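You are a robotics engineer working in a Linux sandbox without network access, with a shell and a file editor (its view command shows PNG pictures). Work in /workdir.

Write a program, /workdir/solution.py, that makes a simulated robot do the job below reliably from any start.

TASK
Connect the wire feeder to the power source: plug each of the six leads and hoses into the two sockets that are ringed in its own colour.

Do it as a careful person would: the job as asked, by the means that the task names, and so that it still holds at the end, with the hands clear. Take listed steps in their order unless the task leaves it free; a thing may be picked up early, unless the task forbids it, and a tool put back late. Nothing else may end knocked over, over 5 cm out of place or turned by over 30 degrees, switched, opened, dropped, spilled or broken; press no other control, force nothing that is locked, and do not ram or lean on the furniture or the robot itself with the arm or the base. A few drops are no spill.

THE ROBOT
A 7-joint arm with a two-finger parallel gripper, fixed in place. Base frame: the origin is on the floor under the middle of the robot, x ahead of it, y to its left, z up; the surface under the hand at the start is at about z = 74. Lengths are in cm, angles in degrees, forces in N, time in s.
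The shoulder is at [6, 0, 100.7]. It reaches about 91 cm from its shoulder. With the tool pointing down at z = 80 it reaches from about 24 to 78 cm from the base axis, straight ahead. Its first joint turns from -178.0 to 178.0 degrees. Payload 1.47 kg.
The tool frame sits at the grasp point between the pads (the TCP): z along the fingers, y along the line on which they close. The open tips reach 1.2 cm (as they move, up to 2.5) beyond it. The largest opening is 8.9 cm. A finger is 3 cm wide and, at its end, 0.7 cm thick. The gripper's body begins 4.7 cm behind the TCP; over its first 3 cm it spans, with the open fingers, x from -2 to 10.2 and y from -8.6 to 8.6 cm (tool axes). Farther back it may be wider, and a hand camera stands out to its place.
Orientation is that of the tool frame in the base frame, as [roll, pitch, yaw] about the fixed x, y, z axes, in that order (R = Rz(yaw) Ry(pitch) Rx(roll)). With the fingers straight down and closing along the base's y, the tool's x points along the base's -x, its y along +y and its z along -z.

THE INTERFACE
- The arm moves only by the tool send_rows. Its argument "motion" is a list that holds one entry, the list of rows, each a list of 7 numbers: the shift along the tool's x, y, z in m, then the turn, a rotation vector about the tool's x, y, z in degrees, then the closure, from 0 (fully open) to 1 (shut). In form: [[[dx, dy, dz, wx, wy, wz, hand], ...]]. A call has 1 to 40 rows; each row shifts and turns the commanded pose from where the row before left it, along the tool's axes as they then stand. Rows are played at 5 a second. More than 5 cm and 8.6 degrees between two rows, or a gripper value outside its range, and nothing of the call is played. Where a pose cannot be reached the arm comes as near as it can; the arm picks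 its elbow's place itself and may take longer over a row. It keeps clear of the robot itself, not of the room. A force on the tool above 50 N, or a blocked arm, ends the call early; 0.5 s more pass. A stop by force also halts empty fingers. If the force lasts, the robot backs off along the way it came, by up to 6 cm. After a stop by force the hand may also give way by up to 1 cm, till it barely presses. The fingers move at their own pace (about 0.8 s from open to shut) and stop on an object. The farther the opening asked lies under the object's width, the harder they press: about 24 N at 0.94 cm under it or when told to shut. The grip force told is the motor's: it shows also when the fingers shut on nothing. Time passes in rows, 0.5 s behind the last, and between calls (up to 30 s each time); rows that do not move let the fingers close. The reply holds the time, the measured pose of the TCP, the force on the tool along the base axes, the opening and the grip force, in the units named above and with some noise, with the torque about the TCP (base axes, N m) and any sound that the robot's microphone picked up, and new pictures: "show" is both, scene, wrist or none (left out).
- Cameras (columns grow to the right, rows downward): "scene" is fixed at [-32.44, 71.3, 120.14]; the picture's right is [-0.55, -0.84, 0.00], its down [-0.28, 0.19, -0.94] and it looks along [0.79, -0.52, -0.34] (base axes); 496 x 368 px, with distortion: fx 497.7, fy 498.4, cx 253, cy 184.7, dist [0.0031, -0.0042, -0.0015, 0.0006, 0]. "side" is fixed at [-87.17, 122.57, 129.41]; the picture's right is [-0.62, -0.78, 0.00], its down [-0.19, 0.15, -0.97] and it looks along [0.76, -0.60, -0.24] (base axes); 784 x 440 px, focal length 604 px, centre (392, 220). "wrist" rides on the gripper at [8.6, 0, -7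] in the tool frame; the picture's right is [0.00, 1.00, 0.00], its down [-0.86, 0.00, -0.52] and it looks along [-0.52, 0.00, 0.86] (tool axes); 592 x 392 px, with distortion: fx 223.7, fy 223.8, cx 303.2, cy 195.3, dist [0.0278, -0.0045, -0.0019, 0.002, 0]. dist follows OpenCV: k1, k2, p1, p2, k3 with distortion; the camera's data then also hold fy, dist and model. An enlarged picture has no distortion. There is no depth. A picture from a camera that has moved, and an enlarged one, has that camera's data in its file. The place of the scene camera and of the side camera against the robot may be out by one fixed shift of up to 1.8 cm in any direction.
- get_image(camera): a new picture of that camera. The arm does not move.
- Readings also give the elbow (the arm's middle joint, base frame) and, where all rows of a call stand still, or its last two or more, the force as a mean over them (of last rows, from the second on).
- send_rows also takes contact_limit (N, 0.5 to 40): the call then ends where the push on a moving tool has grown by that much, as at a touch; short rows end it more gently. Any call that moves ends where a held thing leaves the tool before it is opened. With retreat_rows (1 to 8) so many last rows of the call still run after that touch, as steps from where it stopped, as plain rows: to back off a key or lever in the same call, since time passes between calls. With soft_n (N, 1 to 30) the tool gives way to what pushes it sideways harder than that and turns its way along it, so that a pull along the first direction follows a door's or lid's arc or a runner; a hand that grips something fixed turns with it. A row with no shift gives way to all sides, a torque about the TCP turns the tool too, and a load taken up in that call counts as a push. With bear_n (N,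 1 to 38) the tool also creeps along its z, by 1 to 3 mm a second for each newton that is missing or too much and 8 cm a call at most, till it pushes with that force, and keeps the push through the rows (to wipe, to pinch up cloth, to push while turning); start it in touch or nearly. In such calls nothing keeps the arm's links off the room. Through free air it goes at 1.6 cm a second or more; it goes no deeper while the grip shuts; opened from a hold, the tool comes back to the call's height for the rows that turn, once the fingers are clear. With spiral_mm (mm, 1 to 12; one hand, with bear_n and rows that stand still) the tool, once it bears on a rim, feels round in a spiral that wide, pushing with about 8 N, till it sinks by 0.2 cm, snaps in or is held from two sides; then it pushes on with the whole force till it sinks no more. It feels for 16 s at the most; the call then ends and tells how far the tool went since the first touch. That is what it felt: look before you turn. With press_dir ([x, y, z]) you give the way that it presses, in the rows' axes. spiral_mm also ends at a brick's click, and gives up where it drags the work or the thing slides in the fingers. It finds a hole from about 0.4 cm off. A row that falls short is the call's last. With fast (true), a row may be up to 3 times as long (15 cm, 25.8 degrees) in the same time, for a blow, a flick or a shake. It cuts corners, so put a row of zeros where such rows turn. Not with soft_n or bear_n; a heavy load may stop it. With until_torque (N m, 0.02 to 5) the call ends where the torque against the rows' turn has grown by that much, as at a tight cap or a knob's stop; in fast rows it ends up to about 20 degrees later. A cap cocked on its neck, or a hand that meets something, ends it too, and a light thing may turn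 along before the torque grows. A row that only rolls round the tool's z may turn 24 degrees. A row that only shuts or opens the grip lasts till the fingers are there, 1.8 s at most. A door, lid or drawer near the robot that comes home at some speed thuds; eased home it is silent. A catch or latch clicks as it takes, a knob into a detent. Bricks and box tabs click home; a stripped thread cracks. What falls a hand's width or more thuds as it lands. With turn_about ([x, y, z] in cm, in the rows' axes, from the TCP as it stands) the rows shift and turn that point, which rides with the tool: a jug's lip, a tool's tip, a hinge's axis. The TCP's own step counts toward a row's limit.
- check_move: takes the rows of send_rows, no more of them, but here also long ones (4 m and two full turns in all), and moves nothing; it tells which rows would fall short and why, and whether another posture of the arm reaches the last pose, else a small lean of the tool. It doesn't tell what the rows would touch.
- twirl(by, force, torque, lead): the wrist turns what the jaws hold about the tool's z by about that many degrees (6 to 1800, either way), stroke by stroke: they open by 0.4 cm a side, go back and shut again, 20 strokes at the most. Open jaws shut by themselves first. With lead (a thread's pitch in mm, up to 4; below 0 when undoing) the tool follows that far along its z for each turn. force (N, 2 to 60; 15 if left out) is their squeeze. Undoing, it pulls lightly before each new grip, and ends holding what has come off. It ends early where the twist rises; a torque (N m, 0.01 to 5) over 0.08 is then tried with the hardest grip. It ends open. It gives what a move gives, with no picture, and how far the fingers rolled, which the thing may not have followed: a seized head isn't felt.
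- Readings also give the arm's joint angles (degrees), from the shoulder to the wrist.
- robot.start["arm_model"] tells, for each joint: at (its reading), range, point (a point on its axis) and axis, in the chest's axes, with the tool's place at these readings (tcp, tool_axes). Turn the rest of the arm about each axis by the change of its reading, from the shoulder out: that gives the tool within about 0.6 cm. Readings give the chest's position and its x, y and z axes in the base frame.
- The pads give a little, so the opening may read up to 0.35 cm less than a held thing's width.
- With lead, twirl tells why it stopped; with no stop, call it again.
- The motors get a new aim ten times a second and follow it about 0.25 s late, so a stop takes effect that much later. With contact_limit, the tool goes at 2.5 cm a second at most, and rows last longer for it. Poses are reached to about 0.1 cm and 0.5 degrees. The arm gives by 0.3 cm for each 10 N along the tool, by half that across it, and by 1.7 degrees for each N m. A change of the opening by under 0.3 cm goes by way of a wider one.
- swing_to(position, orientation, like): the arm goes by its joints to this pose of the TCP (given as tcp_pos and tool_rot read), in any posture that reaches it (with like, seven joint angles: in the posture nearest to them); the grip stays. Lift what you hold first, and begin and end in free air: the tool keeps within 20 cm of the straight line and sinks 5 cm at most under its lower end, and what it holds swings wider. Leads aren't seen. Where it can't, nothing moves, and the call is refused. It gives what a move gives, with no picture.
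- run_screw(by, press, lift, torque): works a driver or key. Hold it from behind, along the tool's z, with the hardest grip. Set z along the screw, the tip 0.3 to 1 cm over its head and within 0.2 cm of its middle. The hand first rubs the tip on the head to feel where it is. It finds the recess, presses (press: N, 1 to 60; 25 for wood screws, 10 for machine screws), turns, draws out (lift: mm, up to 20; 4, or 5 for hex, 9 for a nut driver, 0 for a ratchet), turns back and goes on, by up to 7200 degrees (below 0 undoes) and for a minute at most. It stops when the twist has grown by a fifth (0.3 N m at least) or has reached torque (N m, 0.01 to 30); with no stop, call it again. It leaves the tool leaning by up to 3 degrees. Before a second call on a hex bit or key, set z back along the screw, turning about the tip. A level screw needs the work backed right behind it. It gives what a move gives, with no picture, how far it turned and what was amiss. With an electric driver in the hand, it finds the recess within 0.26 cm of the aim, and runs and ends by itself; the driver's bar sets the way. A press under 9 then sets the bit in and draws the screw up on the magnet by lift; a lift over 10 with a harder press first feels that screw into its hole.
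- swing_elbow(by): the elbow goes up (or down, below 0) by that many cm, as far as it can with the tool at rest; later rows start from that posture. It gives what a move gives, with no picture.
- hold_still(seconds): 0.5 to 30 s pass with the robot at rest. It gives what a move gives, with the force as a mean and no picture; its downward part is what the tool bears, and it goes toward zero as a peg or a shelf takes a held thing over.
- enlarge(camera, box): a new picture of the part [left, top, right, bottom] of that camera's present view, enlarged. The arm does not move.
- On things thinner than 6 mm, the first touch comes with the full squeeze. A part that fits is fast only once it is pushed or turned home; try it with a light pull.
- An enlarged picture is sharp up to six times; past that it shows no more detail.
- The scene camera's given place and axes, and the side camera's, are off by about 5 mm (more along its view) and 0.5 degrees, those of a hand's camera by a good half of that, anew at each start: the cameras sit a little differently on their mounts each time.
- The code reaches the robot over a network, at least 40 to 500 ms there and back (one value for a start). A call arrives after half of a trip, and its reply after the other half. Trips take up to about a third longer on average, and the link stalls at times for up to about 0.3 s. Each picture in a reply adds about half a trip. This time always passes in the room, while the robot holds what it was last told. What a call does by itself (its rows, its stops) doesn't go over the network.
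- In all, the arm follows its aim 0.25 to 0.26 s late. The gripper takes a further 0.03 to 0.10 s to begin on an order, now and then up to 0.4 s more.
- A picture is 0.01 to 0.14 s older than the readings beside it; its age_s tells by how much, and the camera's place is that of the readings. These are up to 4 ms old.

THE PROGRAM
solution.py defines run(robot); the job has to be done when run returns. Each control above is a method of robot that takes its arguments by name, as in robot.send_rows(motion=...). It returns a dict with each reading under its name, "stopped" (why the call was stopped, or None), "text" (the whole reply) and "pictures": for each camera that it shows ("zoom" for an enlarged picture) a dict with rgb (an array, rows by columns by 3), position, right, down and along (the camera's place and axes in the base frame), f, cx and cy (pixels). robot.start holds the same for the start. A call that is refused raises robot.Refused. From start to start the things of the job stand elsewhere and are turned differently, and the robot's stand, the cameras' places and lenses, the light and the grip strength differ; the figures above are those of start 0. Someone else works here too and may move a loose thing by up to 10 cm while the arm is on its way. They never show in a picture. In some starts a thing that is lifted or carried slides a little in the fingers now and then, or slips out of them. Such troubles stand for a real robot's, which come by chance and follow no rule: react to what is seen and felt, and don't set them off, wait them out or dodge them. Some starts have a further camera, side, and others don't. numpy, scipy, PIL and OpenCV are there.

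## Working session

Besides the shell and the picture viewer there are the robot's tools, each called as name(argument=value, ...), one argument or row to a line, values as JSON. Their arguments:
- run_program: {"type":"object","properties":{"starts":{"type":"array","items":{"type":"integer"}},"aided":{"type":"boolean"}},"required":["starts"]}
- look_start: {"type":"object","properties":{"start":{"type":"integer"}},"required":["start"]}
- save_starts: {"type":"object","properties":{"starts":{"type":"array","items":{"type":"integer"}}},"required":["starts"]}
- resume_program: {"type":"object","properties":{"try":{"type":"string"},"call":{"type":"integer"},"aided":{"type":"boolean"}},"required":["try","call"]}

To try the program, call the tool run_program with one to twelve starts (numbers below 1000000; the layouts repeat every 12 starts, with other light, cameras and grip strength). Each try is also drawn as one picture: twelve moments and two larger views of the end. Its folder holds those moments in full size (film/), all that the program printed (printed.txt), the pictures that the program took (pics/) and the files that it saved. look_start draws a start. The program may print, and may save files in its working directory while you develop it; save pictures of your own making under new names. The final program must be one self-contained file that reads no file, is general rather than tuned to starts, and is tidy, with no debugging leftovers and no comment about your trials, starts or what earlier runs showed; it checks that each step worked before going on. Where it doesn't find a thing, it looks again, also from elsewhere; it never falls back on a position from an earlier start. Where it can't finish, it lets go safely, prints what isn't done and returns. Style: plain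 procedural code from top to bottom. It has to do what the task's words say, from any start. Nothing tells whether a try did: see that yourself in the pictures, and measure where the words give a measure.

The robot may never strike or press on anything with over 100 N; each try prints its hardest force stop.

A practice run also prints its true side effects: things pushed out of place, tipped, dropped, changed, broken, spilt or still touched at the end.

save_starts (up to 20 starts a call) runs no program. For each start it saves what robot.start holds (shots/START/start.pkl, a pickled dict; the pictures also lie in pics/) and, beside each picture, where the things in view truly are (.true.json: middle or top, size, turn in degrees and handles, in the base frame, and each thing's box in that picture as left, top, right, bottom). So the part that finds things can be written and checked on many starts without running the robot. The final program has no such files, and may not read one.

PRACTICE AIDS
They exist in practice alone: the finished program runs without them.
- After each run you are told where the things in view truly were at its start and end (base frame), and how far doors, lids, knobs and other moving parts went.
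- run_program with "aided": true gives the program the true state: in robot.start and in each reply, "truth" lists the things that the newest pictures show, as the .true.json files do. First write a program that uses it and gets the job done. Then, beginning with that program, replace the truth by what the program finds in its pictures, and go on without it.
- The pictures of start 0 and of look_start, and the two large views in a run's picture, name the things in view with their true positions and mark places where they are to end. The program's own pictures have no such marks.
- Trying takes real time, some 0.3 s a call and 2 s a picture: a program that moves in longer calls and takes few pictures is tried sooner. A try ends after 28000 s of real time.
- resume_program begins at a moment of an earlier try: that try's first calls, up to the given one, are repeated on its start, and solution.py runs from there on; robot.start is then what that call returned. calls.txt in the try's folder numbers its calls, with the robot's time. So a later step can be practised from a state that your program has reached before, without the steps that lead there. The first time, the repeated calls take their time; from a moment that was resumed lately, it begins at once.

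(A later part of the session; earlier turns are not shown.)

```bash
cd /workdir && ls && wc -l src/*.py solution.py
```

```text
build.py
collect_tail.py
dev.py
dev_tail.py
exp1.py
geo.py
lib0.py
mont.py
pics
runs
shots
solution.py
src
start0
t1.py
t2.py
t3.py
t4.py
t5.py
t6.py
t7.py
v
    51 src/a_head.py
   144 src/b_motion.py
    96 src/c_pictures.py
   162 src/d_units.py
   191 src/e_plugs.py
   188 src/f_survey.py
   254 src/g_handling.py
   150 src/h_job.py
  1296 solution.py
  2532 total
```

```bash
cd /workdir && cat src/a_head.py src/b_motion.py src/c_pictures.py
```

```text
"""Plug six leads into the colour-matched sockets of a power source and a wire feeder.

Lengths are in cm and angles in degrees, in the robot's base frame.  The hand works with its
camera on the side of the plug's pin and leans back over the lead, which keeps the wrist far from
its limits and the held plug in view.
"""
import itertools
from types import SimpleNamespace

import cv2
import numpy as np
from scipy import ndimage, optimize
from scipy.spatial.transform import Rotation

COLOURS = ("black", "green", "blue", "red", "yellow", "purple")
UP = np.array([0.0, 0.0, 1.0])

# The robot.
SHOULDER = np.array([6.0, 0.0, 100.7])
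CAMERA = np.array([8.6, 0.0, -7.0])     # in the tool frame
ARM_LENGTH, WRIST_OFFSET, HAND_LENGTH = 64.0, 7.6, 26.5
FULL_OPENING = 8.88
TIP_REACH = 2.45            # of the nearly shut fingers, beyond the TCP
FINGER_HALF_WIDTH = 1.5
FINGER_THICKNESS = 0.7
STIFFNESS = 20.0            # N per cm, of the arm and the pads along a held plug

# The units: a row of sockets on the face of a ledge, in front of a taller case.
SOCKET_HEIGHT = 4.83
SLOTS = 5.0 * (np.arange(6) - 2.5)
RING_RADIUS = 1.8
LEDGE_DEPTH, LEDGE_HALF_WIDTH, LEDGE_HEIGHT = 7.0, 16.7, 8.8
CASE_DEPTH, CASE_HALF_WIDTH, CASE_HEIGHT = 30.0, 17.3, 25.0

# The plugs: a brass pin, a coloured eight-sided body and a black boot, in that order.
BODY_HALF_LENGTH, BODY_RADIUS, CHAMFER = 1.8, 0.89, 0.1
SEATED_LENGTH = 5.0         # of what stands out of a socket
PIN_LENGTH = dict(black=1.8, green=1.6, blue=1.6, red=1.6, yellow=1.4, purple=1.4)
PIN_RADIUS = dict(black=0.6, green=0.4, blue=0.4, red=0.4, yellow=0.5, purple=0.5)
SLACK_SPAN = 54.0           # from a socket to the far plug of its lead, with the lead still slack

# Handling.
GRIP_TILT = 20.0            # the hand leans back by this much over a plug that is to go in
GRIP_BEHIND = 0.9           # the TCP behind the body's middle, so that the fingers stay off the panel
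GRIP_DEPTH = 0.8            # the fingers' lowest corner under the plug's axis
LEAST_TILT = 13.0           # with less, the camera would meet the case as the plug goes in
CARRY_HEIGHT = 10.0         # of a carried plug over the bench
SEATED_GAP = 0.28           # a plug that stands farther off the panel has not snapped in
MOST_SETBACKS = 14

S = SimpleNamespace()       # what the program knows so far


# ---------------------------------------------------------------- geometry

def level(heading):
    """The level unit vector with this heading."""
    return np.array([np.cos(np.radians(heading)), np.sin(np.radians(heading)), 0.0])


def heading_of(vector):
    return float(np.degrees(np.arctan2(vector[1], vector[0])))


def wrap(angle):
    return (angle + 180.0) % 360.0 - 180.0


def unit_vector(vector):
    return vector / np.linalg.norm(vector, axis=-1, keepdims=True)


def azimuth(point):
    return heading_of(np.asarray(point) - SHOULDER)


def ramp(value, zero, one):
    return np.clip((value - zero) / (one - zero), 0.0, 1.0)


def hand_axes(heading, tilt, roll=0.0):
    """Tool axes with the camera toward heading, the hand leaning back by tilt and to the right by roll."""
    turn = Rotation.from_euler("ZXY", [heading, roll, -tilt], degrees=True)
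    return turn.as_matrix() @ np.diag([1.0, -1.0, -1.0])


def hand_angles(axes):
    heading, roll, tilt = Rotation.from_matrix(axes @ np.diag([1.0, -1.0, -1.0])).as_euler("ZXY", degrees=True)
    return np.array([heading, -tilt, roll])


def in_reach(position, axes):
    """Whether the wrist joint of a hand at this pose lies within the arm's length of the shoulder."""
    wrist = (position - HAND_LENGTH * axes[:, 2] - SHOULDER) @ axes
    return np.hypot(np.hypot(wrist[0], wrist[1]) - WRIST_OFFSET, wrist[2]) < ARM_LENGTH


def hand_parts(opening):
    """Points on the hand and wrist in the tool frame, one array for each convex part."""
    inner, knuckle = opening / 2.0, 5.6 + 0.34 * opening
    parts = (  # two cross-sections of each: z, then the ranges of x and y
        ((TIP_REACH, -1.55, 1.55, inner, inner + 0.7), (1.3, -1.55, 1.55, inner, inner + 0.7)),
        ((1.3, -1.55, 1.55, inner, inner + 1.4), (-1.7, -1.55, 1.55, inner, inner + 1.4)),
        ((-1.5, -1.55, 1.55, inner, inner + 1.9), (-4.9, -1.2, 1.2, 0.0, knuckle)),
        ((-4.9, -1.2, 1.2, 0.0, knuckle), (-7.5, -1.2, 1.2, 0.0, 5.2)),
        ((-4.4, -2.5, 2.5, 0.0, 5.2), (-15.0, -3.8, 3.8, 0.0, 5.0)),
        ((-8.4, -5.8, -3.0, 0.0, 2.6), (-12.6, -5.8, -3.0, 0.0, 2.6)),
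        ((-6.7, 8.2, 9.6, 0.0, 1.5), (-8.9, 7.4, 11.2, 0.0, 1.5)),
        ((-8.9, 7.4, 11.2, 0.0, 1.5), (-13.0, 3.5, 6.0, 0.0, 1.0)),
        ((-15.0, -4.0, 4.0, 0.0, 5.3), (-31.0, -5.0, 5.0, 0.0, 5.3)))
    clouds = []
    for (near, far), side in itertools.product(parts, (1.0, -1.0)):
        sections = np.linspace(near, far, int(abs(far[0] - near[0]) / 1.2) + 2)
        clouds.append(np.array([(x, side * y, z) for z, x0, x1, y0, y1 in sections for x in (x0, x1) for y in (y0, y1)]))
    return clouds


# ---------------------------------------------------------------- moving

def measured_pose():
    return np.array(S.reply["tcp_pos"], float), Rotation.from_euler("xyz", S.reply["tool_rot"], degrees=True).as_matrix()


def poses_through(stops, step=4.0):
    """Poses from the commanded one through (position, angles) stops; the hand never turns past the wrist's back."""
    position, here = S.position, hand_angles(S.axes)
    turn = wrap(here[0] - azimuth(position))
    if abs(turn) > 120.0 and turn * S.reply["joint angles"][6] > 0.0:
        turn -= 360.0 * np.sign(turn)
    here[0] = azimuth(position) + turn
    poses = []
    for goal, angles in stops:
        angles = np.array([azimuth(goal) + wrap(angles[0] - azimuth(goal)), *angles[1:]])
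        count = int(max(1, np.ceil(np.linalg.norm(goal - position) / step), np.ceil(np.abs(angles - here).sum() / 8.0)))
        poses += [(position + share * (goal - position), hand_axes(*(here + share * (angles - here))))
                  for share in np.arange(1, count + 1) / count]
        position, here = goal, angles
    return poses


def play(poses, **options):
    """Send the hand through these poses and keep track of the commanded one; tells whether it got there."""
    for first in range(0, len(poses), 40):
        rows = []
        for position, axes in poses[first:first + 40]:
            turn = Rotation.from_matrix(S.axes.T @ axes).as_rotvec(degrees=True)
            rows.append([*map(float, (position - S.position) @ S.axes / 100.0), *map(float, turn), S.closure])
            S.position, S.axes = position, axes
        S.reply = S.robot.send_rows(motion=[rows], **options)
        position, axes = measured_pose()
        give = np.linalg.norm(S.reply["wrist_force"]) / STIFFNESS
        lag = Rotation.from_matrix(S.axes.T @ axes).as_rotvec(degrees=True)
        if S.reply["stopped"] or np.linalg.norm(position - S.position) > 0.8 + give or np.linalg.norm(lag) > 4.0 + 5.0 * give:
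            S.position, S.axes = position, axes
            return False
        if give < 0.13:     # rows are relative, so in free air the readings keep the reckoning from drifting
            S.position, S.axes = (S.position + position) / 2.0, S.axes @ Rotation.from_rotvec(lag / 2.0, degrees=True).as_matrix()
    return True


def move(*stops, step=4.0, **options):
    return play(poses_through(stops, step), **options)


def shift(offset, step=4.0, **options):
    return move((S.position + offset, hand_angles(S.axes)), step=step, **options)


def stand(rows=1, **options):
    return play([(S.position, S.axes)] * rows, **options)


def closure_for(opening):
    return float(np.clip(1.0 - opening / FULL_OPENING, 0.0, 1.0))


def set_opening(opening):
    S.closure = closure_for(opening)
    stand()


def swing(position, angles):
    """Go by the joints to a pose in free air, with the elbow up."""
    side = azimuth(position)
    like = [side, 0.0, 0.0, 115.0, 0.0, 40.0, float(np.clip(wrap(side - angles[0]), -170.0, 170.0))]
    orientation = Rotation.from_matrix(hand_axes(*angles)).as_euler("xyz", degrees=True)
    try:
        S.reply = S.robot.swing_to(position=list(map(float, position)), orientation=list(map(float, orientation)), like=like)
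    except S.robot.Refused:
        return False
    S.position, S.axes = measured_pose()
    if S.reply["stopped"] or np.linalg.norm(S.position - position) > 0.5:
        return False
    S.position, S.axes = np.array(position, float), hand_axes(*angles)
    return True


# ---------------------------------------------------------------- pictures

def as_view(picture, hand):
    """A wrist picture with its lens, the hand's pose and a map of how well each pixel fits each colour."""
    lens = np.array([[picture["f"], 0.0, picture["cx"]], [0.0, picture.get("fy", picture["f"]), picture["cy"]], [0.0, 0.0, 1.0]])
    view = SimpleNamespace(rgb=np.asarray(picture["rgb"]), lens=lens, dist=np.array(picture.get("dist", [0.0] * 5), float),
                           hand=hand, opening=S.reply["width"], given_place=np.array(picture["position"], float),
                           given_axes=np.array([picture["right"], picture["down"], picture["along"]], float))
    view.maps = colour_maps(view.rgb)
    return remount(view, S.mount)


def remount(view, mount):
    """Correct the camera's given pose by a shift and a turn along its own axes."""
    view.place = view.given_place + mount[:3] @ view.given_axes
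    view.axes = Rotation.from_rotvec(mount[3:], degrees=True).as_matrix() @ view.given_axes
    return view


def look(at=None):
    """A picture from the wrist; with points to look at, an enlarged one that holds them."""
    if at is None:
        stand(show="wrist")
        S.wrist = as_view(S.reply["pictures"]["wrist"], measured_pose())
        return S.wrist
    height, width = S.wrist.rgb.shape[:2]
    position, axes = measured_pose()
    pixels = project(S.wrist, (at - position) @ axes @ S.wrist.hand[1].T + S.wrist.hand[0])
    low, high = pixels.min(axis=0), pixels.max(axis=0)
    size = np.array([width, height]) * np.clip(np.max((high - low) / [width, height]), 1.0 / 6.0, 1.0)
    corner = np.clip((low + high - size) / 2.0, 0.0, np.array([width, height]) - size)
    reply = S.robot.enlarge(camera="wrist", box=[int(v) for v in (*corner, *(corner + size))])
    return as_view(reply["pictures"]["zoom"], (position, axes))


def colour_maps(rgb):
    """For each colour of lead, and for brass, wood and the light panel, how well each pixel fits it, from 0 to 1."""
    image = cv2.GaussianBlur(rgb.astype(np.float32) / 255.0, (0, 0), 0.6)
    hue, saturation, value = cv2.split(cv2.cvtColor(image, cv2.COLOR_RGB2HSV))
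    brownish = (np.abs(hue - 32.0) < 10.0) & (np.abs(saturation - 0.4) < 0.2) & (value > 0.3)
    wood_hue, wood_saturation = (np.median(hue[brownish]), np.median(saturation[brownish])) if brownish.mean() > 0.05 else (33.0, 0.42)

    def near_hue(middle, spread, softness=3.0):
        return ramp(np.abs(wrap(hue - middle)), spread + softness, spread - softness)

    maps = {}
    for colour, middle, spread, least in (("red", 0.0, 19.0, 0.42), ("yellow", wood_hue + 27.0, 18.0, 0.45),
                                          ("green", 125.0, 40.0, 0.27), ("blue", 223.0, 24.0, 0.33), ("purple", 283.0, 33.0, 0.25)):
        maps[colour] = near_hue(middle, spread) * ramp(saturation, least - 0.08, least + 0.08) * ramp(value, 0.15, 0.3)
    maps["black"] = ramp(value, 0.62, 0.48) * ramp(saturation - 0.012 / (value + 0.01), 0.5 * wood_saturation + 0.05, 0.5 * wood_saturation - 0.05)
    maps["dark"] = ramp(value, 0.48, 0.33)
    maps["brass"] = np.maximum(near_hue(42.0, 18.0) * ramp(saturation, wood_saturation + 0.1, wood_saturation + 0.22) * ramp(value, 0.2, 0.35),
                               near_hue(55.0, 12.0) * ramp(value, 0.85, 0.95) * ramp(saturation, 0.1, 0.2))
    maps["wood"] = near_hue(wood_hue, 9.0) * ramp(np.abs(saturation - wood_saturation), 0.22, 0.14)
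    maps["panel"] = ramp(saturation, 0.33, 0.23) * ramp(value, 0.3, 0.42)
    return {name: fit.astype(np.float32) for name, fit in maps.items()}


def project(view, points):
    """Pixels of points (any leading shape); far outside the picture for points that the lens cannot see."""
    local = (points - view.place) @ view.axes.T
    depth = np.maximum(local[..., 2], 1e-3)
    x, y = np.clip(local[..., 0] / depth, -2.0, 2.0), np.clip(local[..., 1] / depth, -2.0, 2.0)
    k1, k2, p1, p2, k3 = view.dist
    r2 = x * x + y * y
    radial = 1.0 + r2 * (k1 + r2 * (k2 + r2 * k3))
    x, y = x * radial + 2 * p1 * x * y + p2 * (r2 + 2 * x * x), y * radial + p1 * (r2 + 2 * y * y) + 2 * p2 * x * y
    return np.stack([view.lens[0, 0] * x + view.lens[0, 2], view.lens[1, 1] * y + view.lens[1, 2]], axis=-1)


def rays(view, pixels):
    flat = cv2.undistortPoints(np.array(pixels, float).reshape(-1, 1, 2), view.lens, view.dist).reshape(-1, 2)
    return unit_vector(np.c_[flat, np.ones(len(flat))] @ view.axes)


def at_height(view, pixels, height):
    """Where the rays through these pixels meet a level plane."""
    directions = rays(view, pixels)
    return view.place + directions * ((height - view.place[2]) / np.minimum(directions[:, 2:], -1e-3))


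def sample(image, pixels, outside=0.0):
    return ndimage.map_coordinates(image, [pixels[..., 1].ravel(), pixels[..., 0].ravel()], order=1,
                                   cval=outside).reshape(pixels.shape[:-1])


def covered_by(view, clouds, margin):
    """The pixels that these convex clouds of points cover."""
    mask = np.zeros(view.rgb.shape[:2], np.uint8)
    for cloud in clouds:
        cloud = cloud[(cloud - view.place) @ view.axes[2] > 1.0]
        if len(cloud) > 3:
            cv2.fillConvexPoly(mask, cv2.convexHull(np.round(project(view, cloud)).astype(np.int32)), 1)
    return ndimage.maximum_filter(mask, 2 * int(margin) + 1) > 0
```

```bash
cd /workdir && cat src/d_units.py src/e_plugs.py
```

```text
# ---------------------------------------------------------------- the units

def on_unit(unit, depth, left, height):
    """Points given by their depth behind the panel and their place left of and above the socket row's middle."""
    depth, left, height = (np.asarray(v, float)[..., None] for v in (depth, left, height))
    return unit.middle + depth * level(unit.heading) + left * level(unit.heading + 90.0) + height * UP


def in_unit(unit, points):
    """Depth behind the panel, place to the left and height over the table of these points."""
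    offset = points - unit.middle
    return offset @ level(unit.heading), offset @ level(unit.heading + 90.0), offset[..., 2] + SOCKET_HEIGHT


def room_from_units(points, seated_plugs=False):
    """The distance of each point from the nearer unit, and if asked from the plugs that stand out of it."""
    room = np.full(points.shape[:-1], 100.0)
    for unit in S.units:
        depth, left, height = in_unit(unit, points)
        boxes = [(0.0, LEDGE_DEPTH, 0.0, LEDGE_HALF_WIDTH, LEDGE_HEIGHT), (LEDGE_DEPTH, LEDGE_DEPTH + CASE_DEPTH, 0.0, CASE_HALF_WIDTH, CASE_HEIGHT)]
        if seated_plugs:
            boxes += [(-SEATED_LENGTH, 0.0, socket_left(unit, colour), BODY_RADIUS, SOCKET_HEIGHT + BODY_RADIUS) for colour in unit.filled]
        for front, back, middle, half_width, top in boxes:
            gaps = np.stack([np.maximum(front - depth, depth - back), np.abs(left - middle) - half_width, height - top])
            room = np.minimum(room, np.linalg.norm(np.maximum(gaps, 0.0), axis=0) + np.minimum(gaps.max(axis=0), 0.0))
    return room


def hidden_by_units(view, points):
    """Which of these points have a ledge between them and the camera."""
    sight = view.place - points
    hidden = np.zeros(points.shape[:-1], bool)
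    for height in (LEDGE_HEIGHT, LEDGE_HEIGHT / 2.0):
        share = np.clip((S.table + height - 0.1 - points[..., 2:]) / sight[..., 2:], 0.0, 1.0)
        hidden |= room_from_units(points + share * sight) < 0.0
    return hidden


def socket_left(unit, colour):
    return SLOTS[unit.colours.index(colour)]


def socket_of(unit, colour):
    return on_unit(unit, 0.0, socket_left(unit, colour), 0.0)


def floor_under(points):
    """The height of the bench or ledge under each point."""
    floor = np.full(points.shape[:-1], S.table)
    for unit in S.units:
        depth, left, _ = in_unit(unit, points)
        floor[(depth > 0.0) & (np.abs(left) < LEDGE_HALF_WIDTH + 0.5)] = S.table + LEDGE_HEIGHT
    return floor


def ring_colours(view, unit):
    """How well each of the unit's six rings fits each colour in this view."""
    around = np.radians(np.arange(0, 360, 45))
    pixels = project(view, on_unit(unit, 0.0, SLOTS[:, None] + 1.2 * np.cos(around), 1.2 * np.sin(around)))
    fits = np.stack([sample(view.maps[name], pixels).mean(axis=1) for name in ("dark",) + COLOURS[1:]], axis=1)
    fits[:, 0] *= 1.0 - fits[:, 1:].max(axis=1)
    return fits


def find_rows(view):
    """Rows of six rings of different colours on a light panel, with a score up to 1 for each."""
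    blobs = []
    for colour in COLOURS[1:]:
        _, _, stats, middles = cv2.connectedComponentsWithStats((view.maps[colour] > 0.5).astype(np.uint8))
        for area, pixel in zip(stats[1:, cv2.CC_STAT_AREA], middles[1:]):
            point = at_height(view, pixel, S.table + SOCKET_HEIGHT)[0]
            size = area * (np.linalg.norm(point - view.place) / view.lens[0, 0]) ** 2
            if 1.0 < size < 40.0 and np.linalg.norm(point - SHOULDER) < 110.0:
                blobs.append(point)
    rows = []
    for first, second in itertools.combinations(blobs, 2):
        span = np.linalg.norm(second - first)
        steps = int(round(span / 5.0))
        if not 2 <= steps <= 5 or abs(span - 5.0 * steps) > 0.4 * steps:
            continue
        heading = heading_of(second - first) - 90.0
        if (first - view.place) @ level(heading) < 0.0:
            heading += 180.0
        for slot in range(6 - steps):
            middle = (first + second) / 2.0 - (SLOTS[slot] + 2.5 * steps) * level(heading + 90.0)
            row = SimpleNamespace(middle=middle, heading=wrap(heading), colours=[], filled=set())
            bare = on_unit(row, 0.0, SLOTS[:, None] + [-2.5, 2.5, 0.0], [0.0, 0.0, -2.8])
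            panel = sample(view.maps["panel"], project(view, bare)).mean(axis=1)
            if panel.mean() > 0.5:
                fits = ring_colours(view, row) * panel[:, None]
                row.score = fits[optimize.linear_sum_assignment(-fits)].mean()
                rows.append(row)
    return rows


def best_rows(rows):
    """The two best rows that stand apart, the left one first."""
    chosen = []
    for row in sorted(rows, key=lambda row: -row.score):
        if row.score > 0.55 and len(chosen) < 2 and all(np.linalg.norm(row.middle - other.middle) > 31.0 for other in chosen):
            chosen.append(row)
    return sorted(chosen, key=lambda row: -azimuth(row.middle))


def ring_middle(view, unit, slot):
    """The pixel of one ring's middle, from a circle fitted to its outline on the panel; None if it is not plainly seen."""
    middle = on_unit(unit, 0.0, SLOTS[slot], 0.0)
    if unit_vector(middle - view.place) @ level(unit.heading) < 0.35:
        return None
    image = view.rgb.astype(np.float32)
    around = np.radians(np.arange(0, 360, 7.5))
    outward = np.c_[np.cos(around), np.sin(around)]
    offset = np.zeros(2)
    for reach in (0.75, 0.5, 0.3):
        radii = RING_RADIUS + np.linspace(-reach, reach, 31)
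        flat = offset + outward[:, None] * radii[:, None]
        pixels = project(view, on_unit(unit, 0.0, SLOTS[slot] + flat[..., 0], flat[..., 1]))
        profiles = np.stack([sample(image[..., channel], pixels, np.nan) for channel in range(3)], axis=-1)
        if np.isnan(profiles).any():
            return None
        ring, panel = np.median(profiles[:, :3], axis=(0, 1)), np.median(profiles[:, -3:], axis=(0, 1))
        contrast = np.linalg.norm(ring - panel)
        if contrast < 35.0:
            return None
        inside = (profiles - panel) @ (ring - panel) / contrast ** 2
        plain = (np.abs(inside[:, 0] - 1.0) < 0.45) & (np.abs(inside[:, -1]) < 0.45)
        if plain.sum() < 20:
            return None
        inside = (inside - inside[:, -1:]) / np.maximum(inside[:, :1] - inside[:, -1:], 0.1)
        edge = (radii[0] + 2.0 * reach * np.clip(inside, 0.0, 1.0).mean(axis=1))[plain]
        fit = optimize.least_squares(lambda p: edge - outward[plain] @ p[:2] - p[2], [0.0, 0.0, RING_RADIUS],
                                     loss="cauchy", f_scale=0.03)
        offset = offset + fit.x[:2]
    if np.sum(np.abs(fit.fun) < 0.05) < 34 or abs(fit.x[2] - RING_RADIUS) > 0.15:
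        return None
    return project(view, on_unit(unit, 0.0, SLOTS[slot] + offset[0], offset[1]))


def measure_units(views):
    """Fit both units and the camera's mounting to the rings in these views; tells whether the fit is sound."""
    for _ in range(3):
        seen = [(view, index, slot, ring_middle(view, unit, slot))
                for view in views for index, unit in enumerate(S.units) for slot in range(6)]
        seen = [entry for entry in seen if entry[3] is not None]
        if not seen:
            return False

        def misfit(values):
            S.mount = values[:6].copy()
            for unit, (x, y, heading) in zip(S.units, values[7:].reshape(2, 3)):
                unit.middle, unit.heading = np.array([x, y, values[6]]), heading
            for view in views:
                remount(view, S.mount)
            errors = [project(view, on_unit(S.units[index], 0.0, SLOTS[slot], 0.0)) - pixel for view, index, slot, pixel in seen]
            return np.r_[np.ravel(errors), 0.3 * S.mount]

        guess = np.r_[S.mount, S.units[0].middle[2], np.ravel([[*unit.middle[:2], unit.heading] for unit in S.units])]
        errors = misfit(optimize.least_squares(misfit, guess, loss="soft_l1", f_scale=0.3).x)[:-6]
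    counts = [[sum(entry[0] is view and entry[1] == index for entry in seen) for view in views] for index in range(2)]
    return all(sum(count >= 3 for count in row) >= 2 for row in counts) and np.median(np.abs(errors)) < 0.4


# ---------------------------------------------------------------- finding plugs

def seated_plug(unit, colour, gap):
    """A plug as it sits in this unit's socket of its colour, with its body this far off the panel."""
    middle = socket_of(unit, colour) - (BODY_HALF_LENGTH + gap) * level(unit.heading)
    return SimpleNamespace(colour=colour, middle=middle, axis=level(unit.heading))


def loose_things(view):
    """Keep in the view's maps only what may be a loose lead: not the hand, the labels or the seated plugs."""
    position, axes = view.hand
    hidden = covered_by(view, [position + part @ axes.T for part in hand_parts(view.opening)[:10]], view.lens[0, 0] / 60.0)
    corners = np.array(list(itertools.product((-1.0, 1.0), repeat=3))).T
    for unit in S.units:
        for colour, left in zip(unit.colours, SLOTS):
            label = on_unit(unit, 1.25 + 0.8 * corners[0], left + 2.3 * corners[1], LEDGE_HEIGHT - SOCKET_HEIGHT)
            for name in (colour, "brass"):
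                view.maps[name][covered_by(view, [label], 1)] = 0.0
            if colour in unit.filled:
                hidden |= covered_by(view, [on_unit(unit, 2.5 * corners[0] - 2.5, left + corners[1], corners[2])], 1)
    for fit in view.maps.values():
        fit[hidden] = 0.0
    view.maps["seen"] = (~hidden).astype(np.float32)
    return view


def plan_of(view, around, half_size, height, scale):
    """The view's maps redrawn from above, for things at this height over the bench or a ledge."""
    steps = np.arange(-half_size * scale, half_size * scale + 1) / scale
    points = np.stack(np.broadcast_arrays(around[0] + steps[None, :], around[1] + steps[:, None], 0.0), axis=-1)
    points[..., 2] = floor_under(points) + height
    pixels = project(view, points).astype(np.float32)
    usable = ~hidden_by_units(view, points) & (np.linalg.norm((points - view.place)[..., :2], axis=-1) < 1.3 * (view.place[2] - points[..., 2]))
    blur = max(0.1, 0.4 * view.lens[0, 0] / (view.place[2] - S.table) / scale)
    return points, {name: cv2.remap(cv2.GaussianBlur(fit, (0, 0), blur), pixels[..., 0], pixels[..., 1], cv2.INTER_LINEAR) * usable
                    for name, fit in view.maps.items()}


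def find_plugs(view, colours, around, half_size):
    """Plugs of these colours that lie within half_size of a point, by matching their shape from above."""
    scale = 4
    points, maps = plan_of(view, around, half_size, BODY_RADIUS, scale)
    x, y = np.meshgrid(*[np.arange(-4 * scale, 4 * scale + 1) / scale] * 2)
    headings = np.arange(0.0, 360.0, 12.0)
    scores = {colour: [] for colour in colours}
    for heading in headings:
        along, across = x * level(heading)[0] + y * level(heading)[1], np.abs(y * level(heading)[0] - x * level(heading)[1])

        def mean_in(name, rear, front, inner, outer):
            zone = ((along >= rear) & (along <= front) & (across >= inner) & (across <= outer)).astype(np.float32)
            return cv2.filter2D(maps[name], -1, zone / zone.sum(), borderType=cv2.BORDER_CONSTANT)

        pin = np.minimum(1.3 * (mean_in("brass", 2.0, 3.1, 0.0, 0.35) - 0.7 * mean_in("brass", 2.2, 3.4, 0.9, 1.4)), 1.0)
        boot = np.minimum(1.3 * mean_in("black", -2.8, -2.0, 0.0, 0.35), 1.0)
        for colour in colours:
            body = mean_in(colour, -1.6, 1.6, 0.0, 0.75) - 0.5 * mean_in(colour, -1.8, 2.6, 1.2, 1.8)
            scores[colour].append(ramp(body, 0.3, 0.95) * (0.4 + 0.35 * pin + 0.25 * boot if colour != "black" else 0.15 + 0.7 * pin + 0.15 * boot))
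    plugs = []
    for colour in colours:
        best, turn = np.max(scores[colour], axis=0), np.argmax(scores[colour], axis=0)
        for _ in range(4):
            cell = np.unravel_index(np.argmax(best), best.shape)
            if best[cell] > 0.25:
                plugs.append(SimpleNamespace(colour=colour, middle=points[cell].copy(), axis=level(headings[turn[cell]]), score=float(best[cell])))
            best[np.linalg.norm((points - points[cell])[..., :2], axis=-1) < 1.7] = 0.0
    return plugs


def outline_fit(view, fit, middle, axis, half_length, radius, ends, widths, sides=True):
    """How sharply a map falls off across the outline of a cylinder; ends tells which of its ends count."""
    pixels = []
    for grow in np.r_[-widths, widths]:
        sight = middle - view.place
        side = unit_vector(np.cross(axis, sight))
        away = np.cross(side, axis)
        spread = (radius + grow) / np.sqrt(1.0 - (radius / (sight @ away)) ** 2)
        along = np.linspace(-0.85, 0.85, 9)[:, None] * half_length * axis
        points = [middle + along + spread * side, middle + along - spread * side] if sides else []
        around = np.radians(np.linspace(-60.0, 60.0, 8))[:, None]
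        for end in ends:
            face = middle + end * (half_length + grow) * axis
            outward = -np.sign(end * (face - view.place) @ axis) * away
            points.append(face + 0.9 * radius * (np.sin(around) * side + np.cos(around) * outward))
        pixels.append(np.vstack(points))
    values = sample(fit, project(view, np.array(pixels)))
    return values[:len(widths)].mean() - values[len(widths):].mean()


def plug_fit(views, plug, widths):
    """How well the outlines of a plug's body and pin agree with the views, up to 1."""
    half_pin = PIN_LENGTH[plug.colour] / 2.0
    pin = plug.middle + (BODY_HALF_LENGTH + half_pin) * plug.axis
    return np.mean([0.7 * outline_fit(view, view.maps[plug.colour], plug.middle, plug.axis, BODY_HALF_LENGTH, BODY_RADIUS, (-1, 1), widths)
                    + 0.3 * outline_fit(view, view.maps["brass"], pin, plug.axis, half_pin, PIN_RADIUS[plug.colour], (1,), widths)
                    for view in views])


def refine_plug(views, plug):
    """The lying plug's place and heading that agree best with views from two sides."""
    def posed(values):
        return SimpleNamespace(colour=plug.colour, middle=plug.middle + values[:3], axis=level(heading_of(plug.axis) + 20.0 * values[3]))

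    values = np.zeros(4)
    for widths, size in ((np.array([0.12, 0.35]), 0.4), (np.array([0.04, 0.1, 0.18]), 0.12)):
        result = optimize.minimize(lambda v: 0.02 * v[2] ** 2 - plug_fit(views, posed(v), widths), values, method="Nelder-Mead",
                                   options=dict(initial_simplex=values + np.vstack([np.zeros(4), size * np.eye(4)]), xatol=0.01, fatol=0.002))
        values = result.x
    found = posed(values)
    found.score = -float(result.fun)
    return found


def plug_outlines(view, plug, spin):
    """The outlines of a plug's body and pin in a view, as convex polygons."""
    side = unit_vector(np.cross(UP, plug.axis))
    end, corner = BODY_HALF_LENGTH, BODY_RADIUS / np.cos(np.pi / 8.0)
    tip, pin = end + PIN_LENGTH[plug.colour], PIN_RADIUS[plug.colour]
    outlines = []
    for count, sections in ((8, ((-end, corner - CHAMFER), (CHAMFER - end, corner), (end - CHAMFER, corner), (end, corner - CHAMFER))),
                            (24, ((end, pin), (tip - CHAMFER, pin), (tip, pin - CHAMFER)))):
        around = spin + (np.arange(count)[:, None] + 0.5) * 2.0 * np.pi / count
        spokes = np.cos(around) * side + np.sin(around) * np.cross(plug.axis, side)
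        pixels = project(view, np.vstack([plug.middle + along * plug.axis + radius * spokes for along, radius in sections]))
        outlines.append(pixels[cv2.convexHull(pixels.astype(np.float32), returnPoints=False)[:, 0]])
    return outlines


def normals_of(outline):
    return unit_vector((np.roll(outline, -1, axis=0) - outline)[:, ::-1] * [1.0, -1.0])


def outside_of(outline, pixels):
    """How far each pixel lies outside a convex polygon."""
    return np.max(np.sum((pixels[:, None] - outline) * normals_of(outline), axis=-1), axis=1)


def edges_near(image, outline, reach):
    """For points all round an outline, the nearest strong edge within reach pixels, and its strength."""
    lengths = np.r_[0.0, np.cumsum(np.linalg.norm(np.roll(outline, -1, axis=0) - outline, axis=1))]
    marks = np.arange(0.0, lengths[-1], 3.0)
    sides = np.searchsorted(lengths, marks, side="right") - 1
    normals = normals_of(outline)[sides]
    points = outline[sides] + (marks - lengths[sides])[:, None] * normals[:, ::-1] * [-1.0, 1.0]
    offsets = np.arange(-reach, reach + 0.1, 0.25)
    inner, outer = (np.stack([sample(image[..., channel], points[:, None] + (offsets + way)[:, None] * normals[:, None], np.nan)
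                              for channel in range(3)], axis=-1) for way in (-1.0, 1.0))
    steps = np.nan_to_num(np.linalg.norm(outer - inner, axis=-1))
    best = np.argmax(steps * np.exp(-0.5 * (offsets / reach) ** 2), axis=1)
    return points + offsets[best, None] * normals, steps[np.arange(len(best)), best]


def fit_held_plug(view, colour, middle, lean):
    """From a guess, the held plug's middle in the tool frame, its lean from the tool's x and the share of its outline that fits."""
    position, axes = view.hand
    image = cv2.GaussianBlur(np.sqrt(view.rgb.astype(np.float32) / 255.0), (0, 0), 0.8)
    priors = np.array([3.0, 10.0, 3.0, 9.0, 30.0, 10.0])      # for the shifts, the lean, the sideways slant and the spin

    def posed(values):
        axis = unit_vector(np.array([np.cos(np.radians(lean) + values[3]), values[4], np.sin(np.radians(lean) + values[3])]))
        return SimpleNamespace(colour=colour, middle=position + axes @ (middle + values[:3]), axis=axes @ axis)

    def misfit(values):
        outlines = plug_outlines(view, posed(values), values[5])
        return np.r_[outside_of(outlines[0], edges[0]), outside_of(outlines[1], edges[1]), priors * values]

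    slides = np.arange(-1.5, 1.51, 0.1)[:, None] * np.array([np.cos(np.radians(lean)), 0.0, np.sin(np.radians(lean)), 0.0, 0.0, 0.0])
    values = max(slides, key=lambda slide: plug_fit([view], posed(slide), np.array([0.06, 0.2])))
    for reach in np.array([0.25, 0.18, 0.12, 0.07, 0.045, 0.045]) * view.lens[0, 0] / 12.0:
        outlines = plug_outlines(view, posed(values), values[5])
        found = [edges_near(image, outline, reach) for outline in outlines]
        edges = [pixels[(strength > 0.04) & (outside_of(other, pixels) > 3.0)] for (pixels, strength), other in zip(found, outlines[::-1])]
        for _ in range(3):
            errors = misfit(values)
            slopes = np.stack([(misfit(values + 1e-3 * way) - errors) / 1e-3 for way in np.eye(6)], axis=1)
            weights = np.r_[1.0 / np.hypot(1.0, errors[:-6] / max(0.6, reach / 4.0)), np.ones(6)]
            values = values - np.linalg.lstsq(slopes * weights[:, None], errors * weights, rcond=None)[0]
    share = np.sum(np.abs(misfit(values)[:-6]) < 1.0) / sum(len(pixels) for pixels, _ in found)
    return middle + values[:3] * [1.0, 0.0, 1.0], lean + float(np.degrees(values[3])), float(share)


def seat_gap(view, unit, colour):
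    """How far the plug in this socket stands off the panel; None if there is no plug of its colour."""
    gaps = np.arange(-0.3, 1.65, 0.05)
    seats = [seated_plug(unit, colour, gap) for gap in gaps]
    fits = [outline_fit(view, view.maps[colour], seat.middle, seat.axis, BODY_HALF_LENGTH, BODY_RADIUS, (-1,), np.array([0.08, 0.2]), sides=False)
            for seat in seats]
    seat = seats[int(np.argmax(fits))]
    body = seat.middle + np.linspace(-1.4, 1.0, 9)[:, None] * seat.axis
    return float(gaps[np.argmax(fits)]) if max(fits) > 0.15 and sample(view.maps[colour], project(view, body)).mean() > 0.5 else None
```

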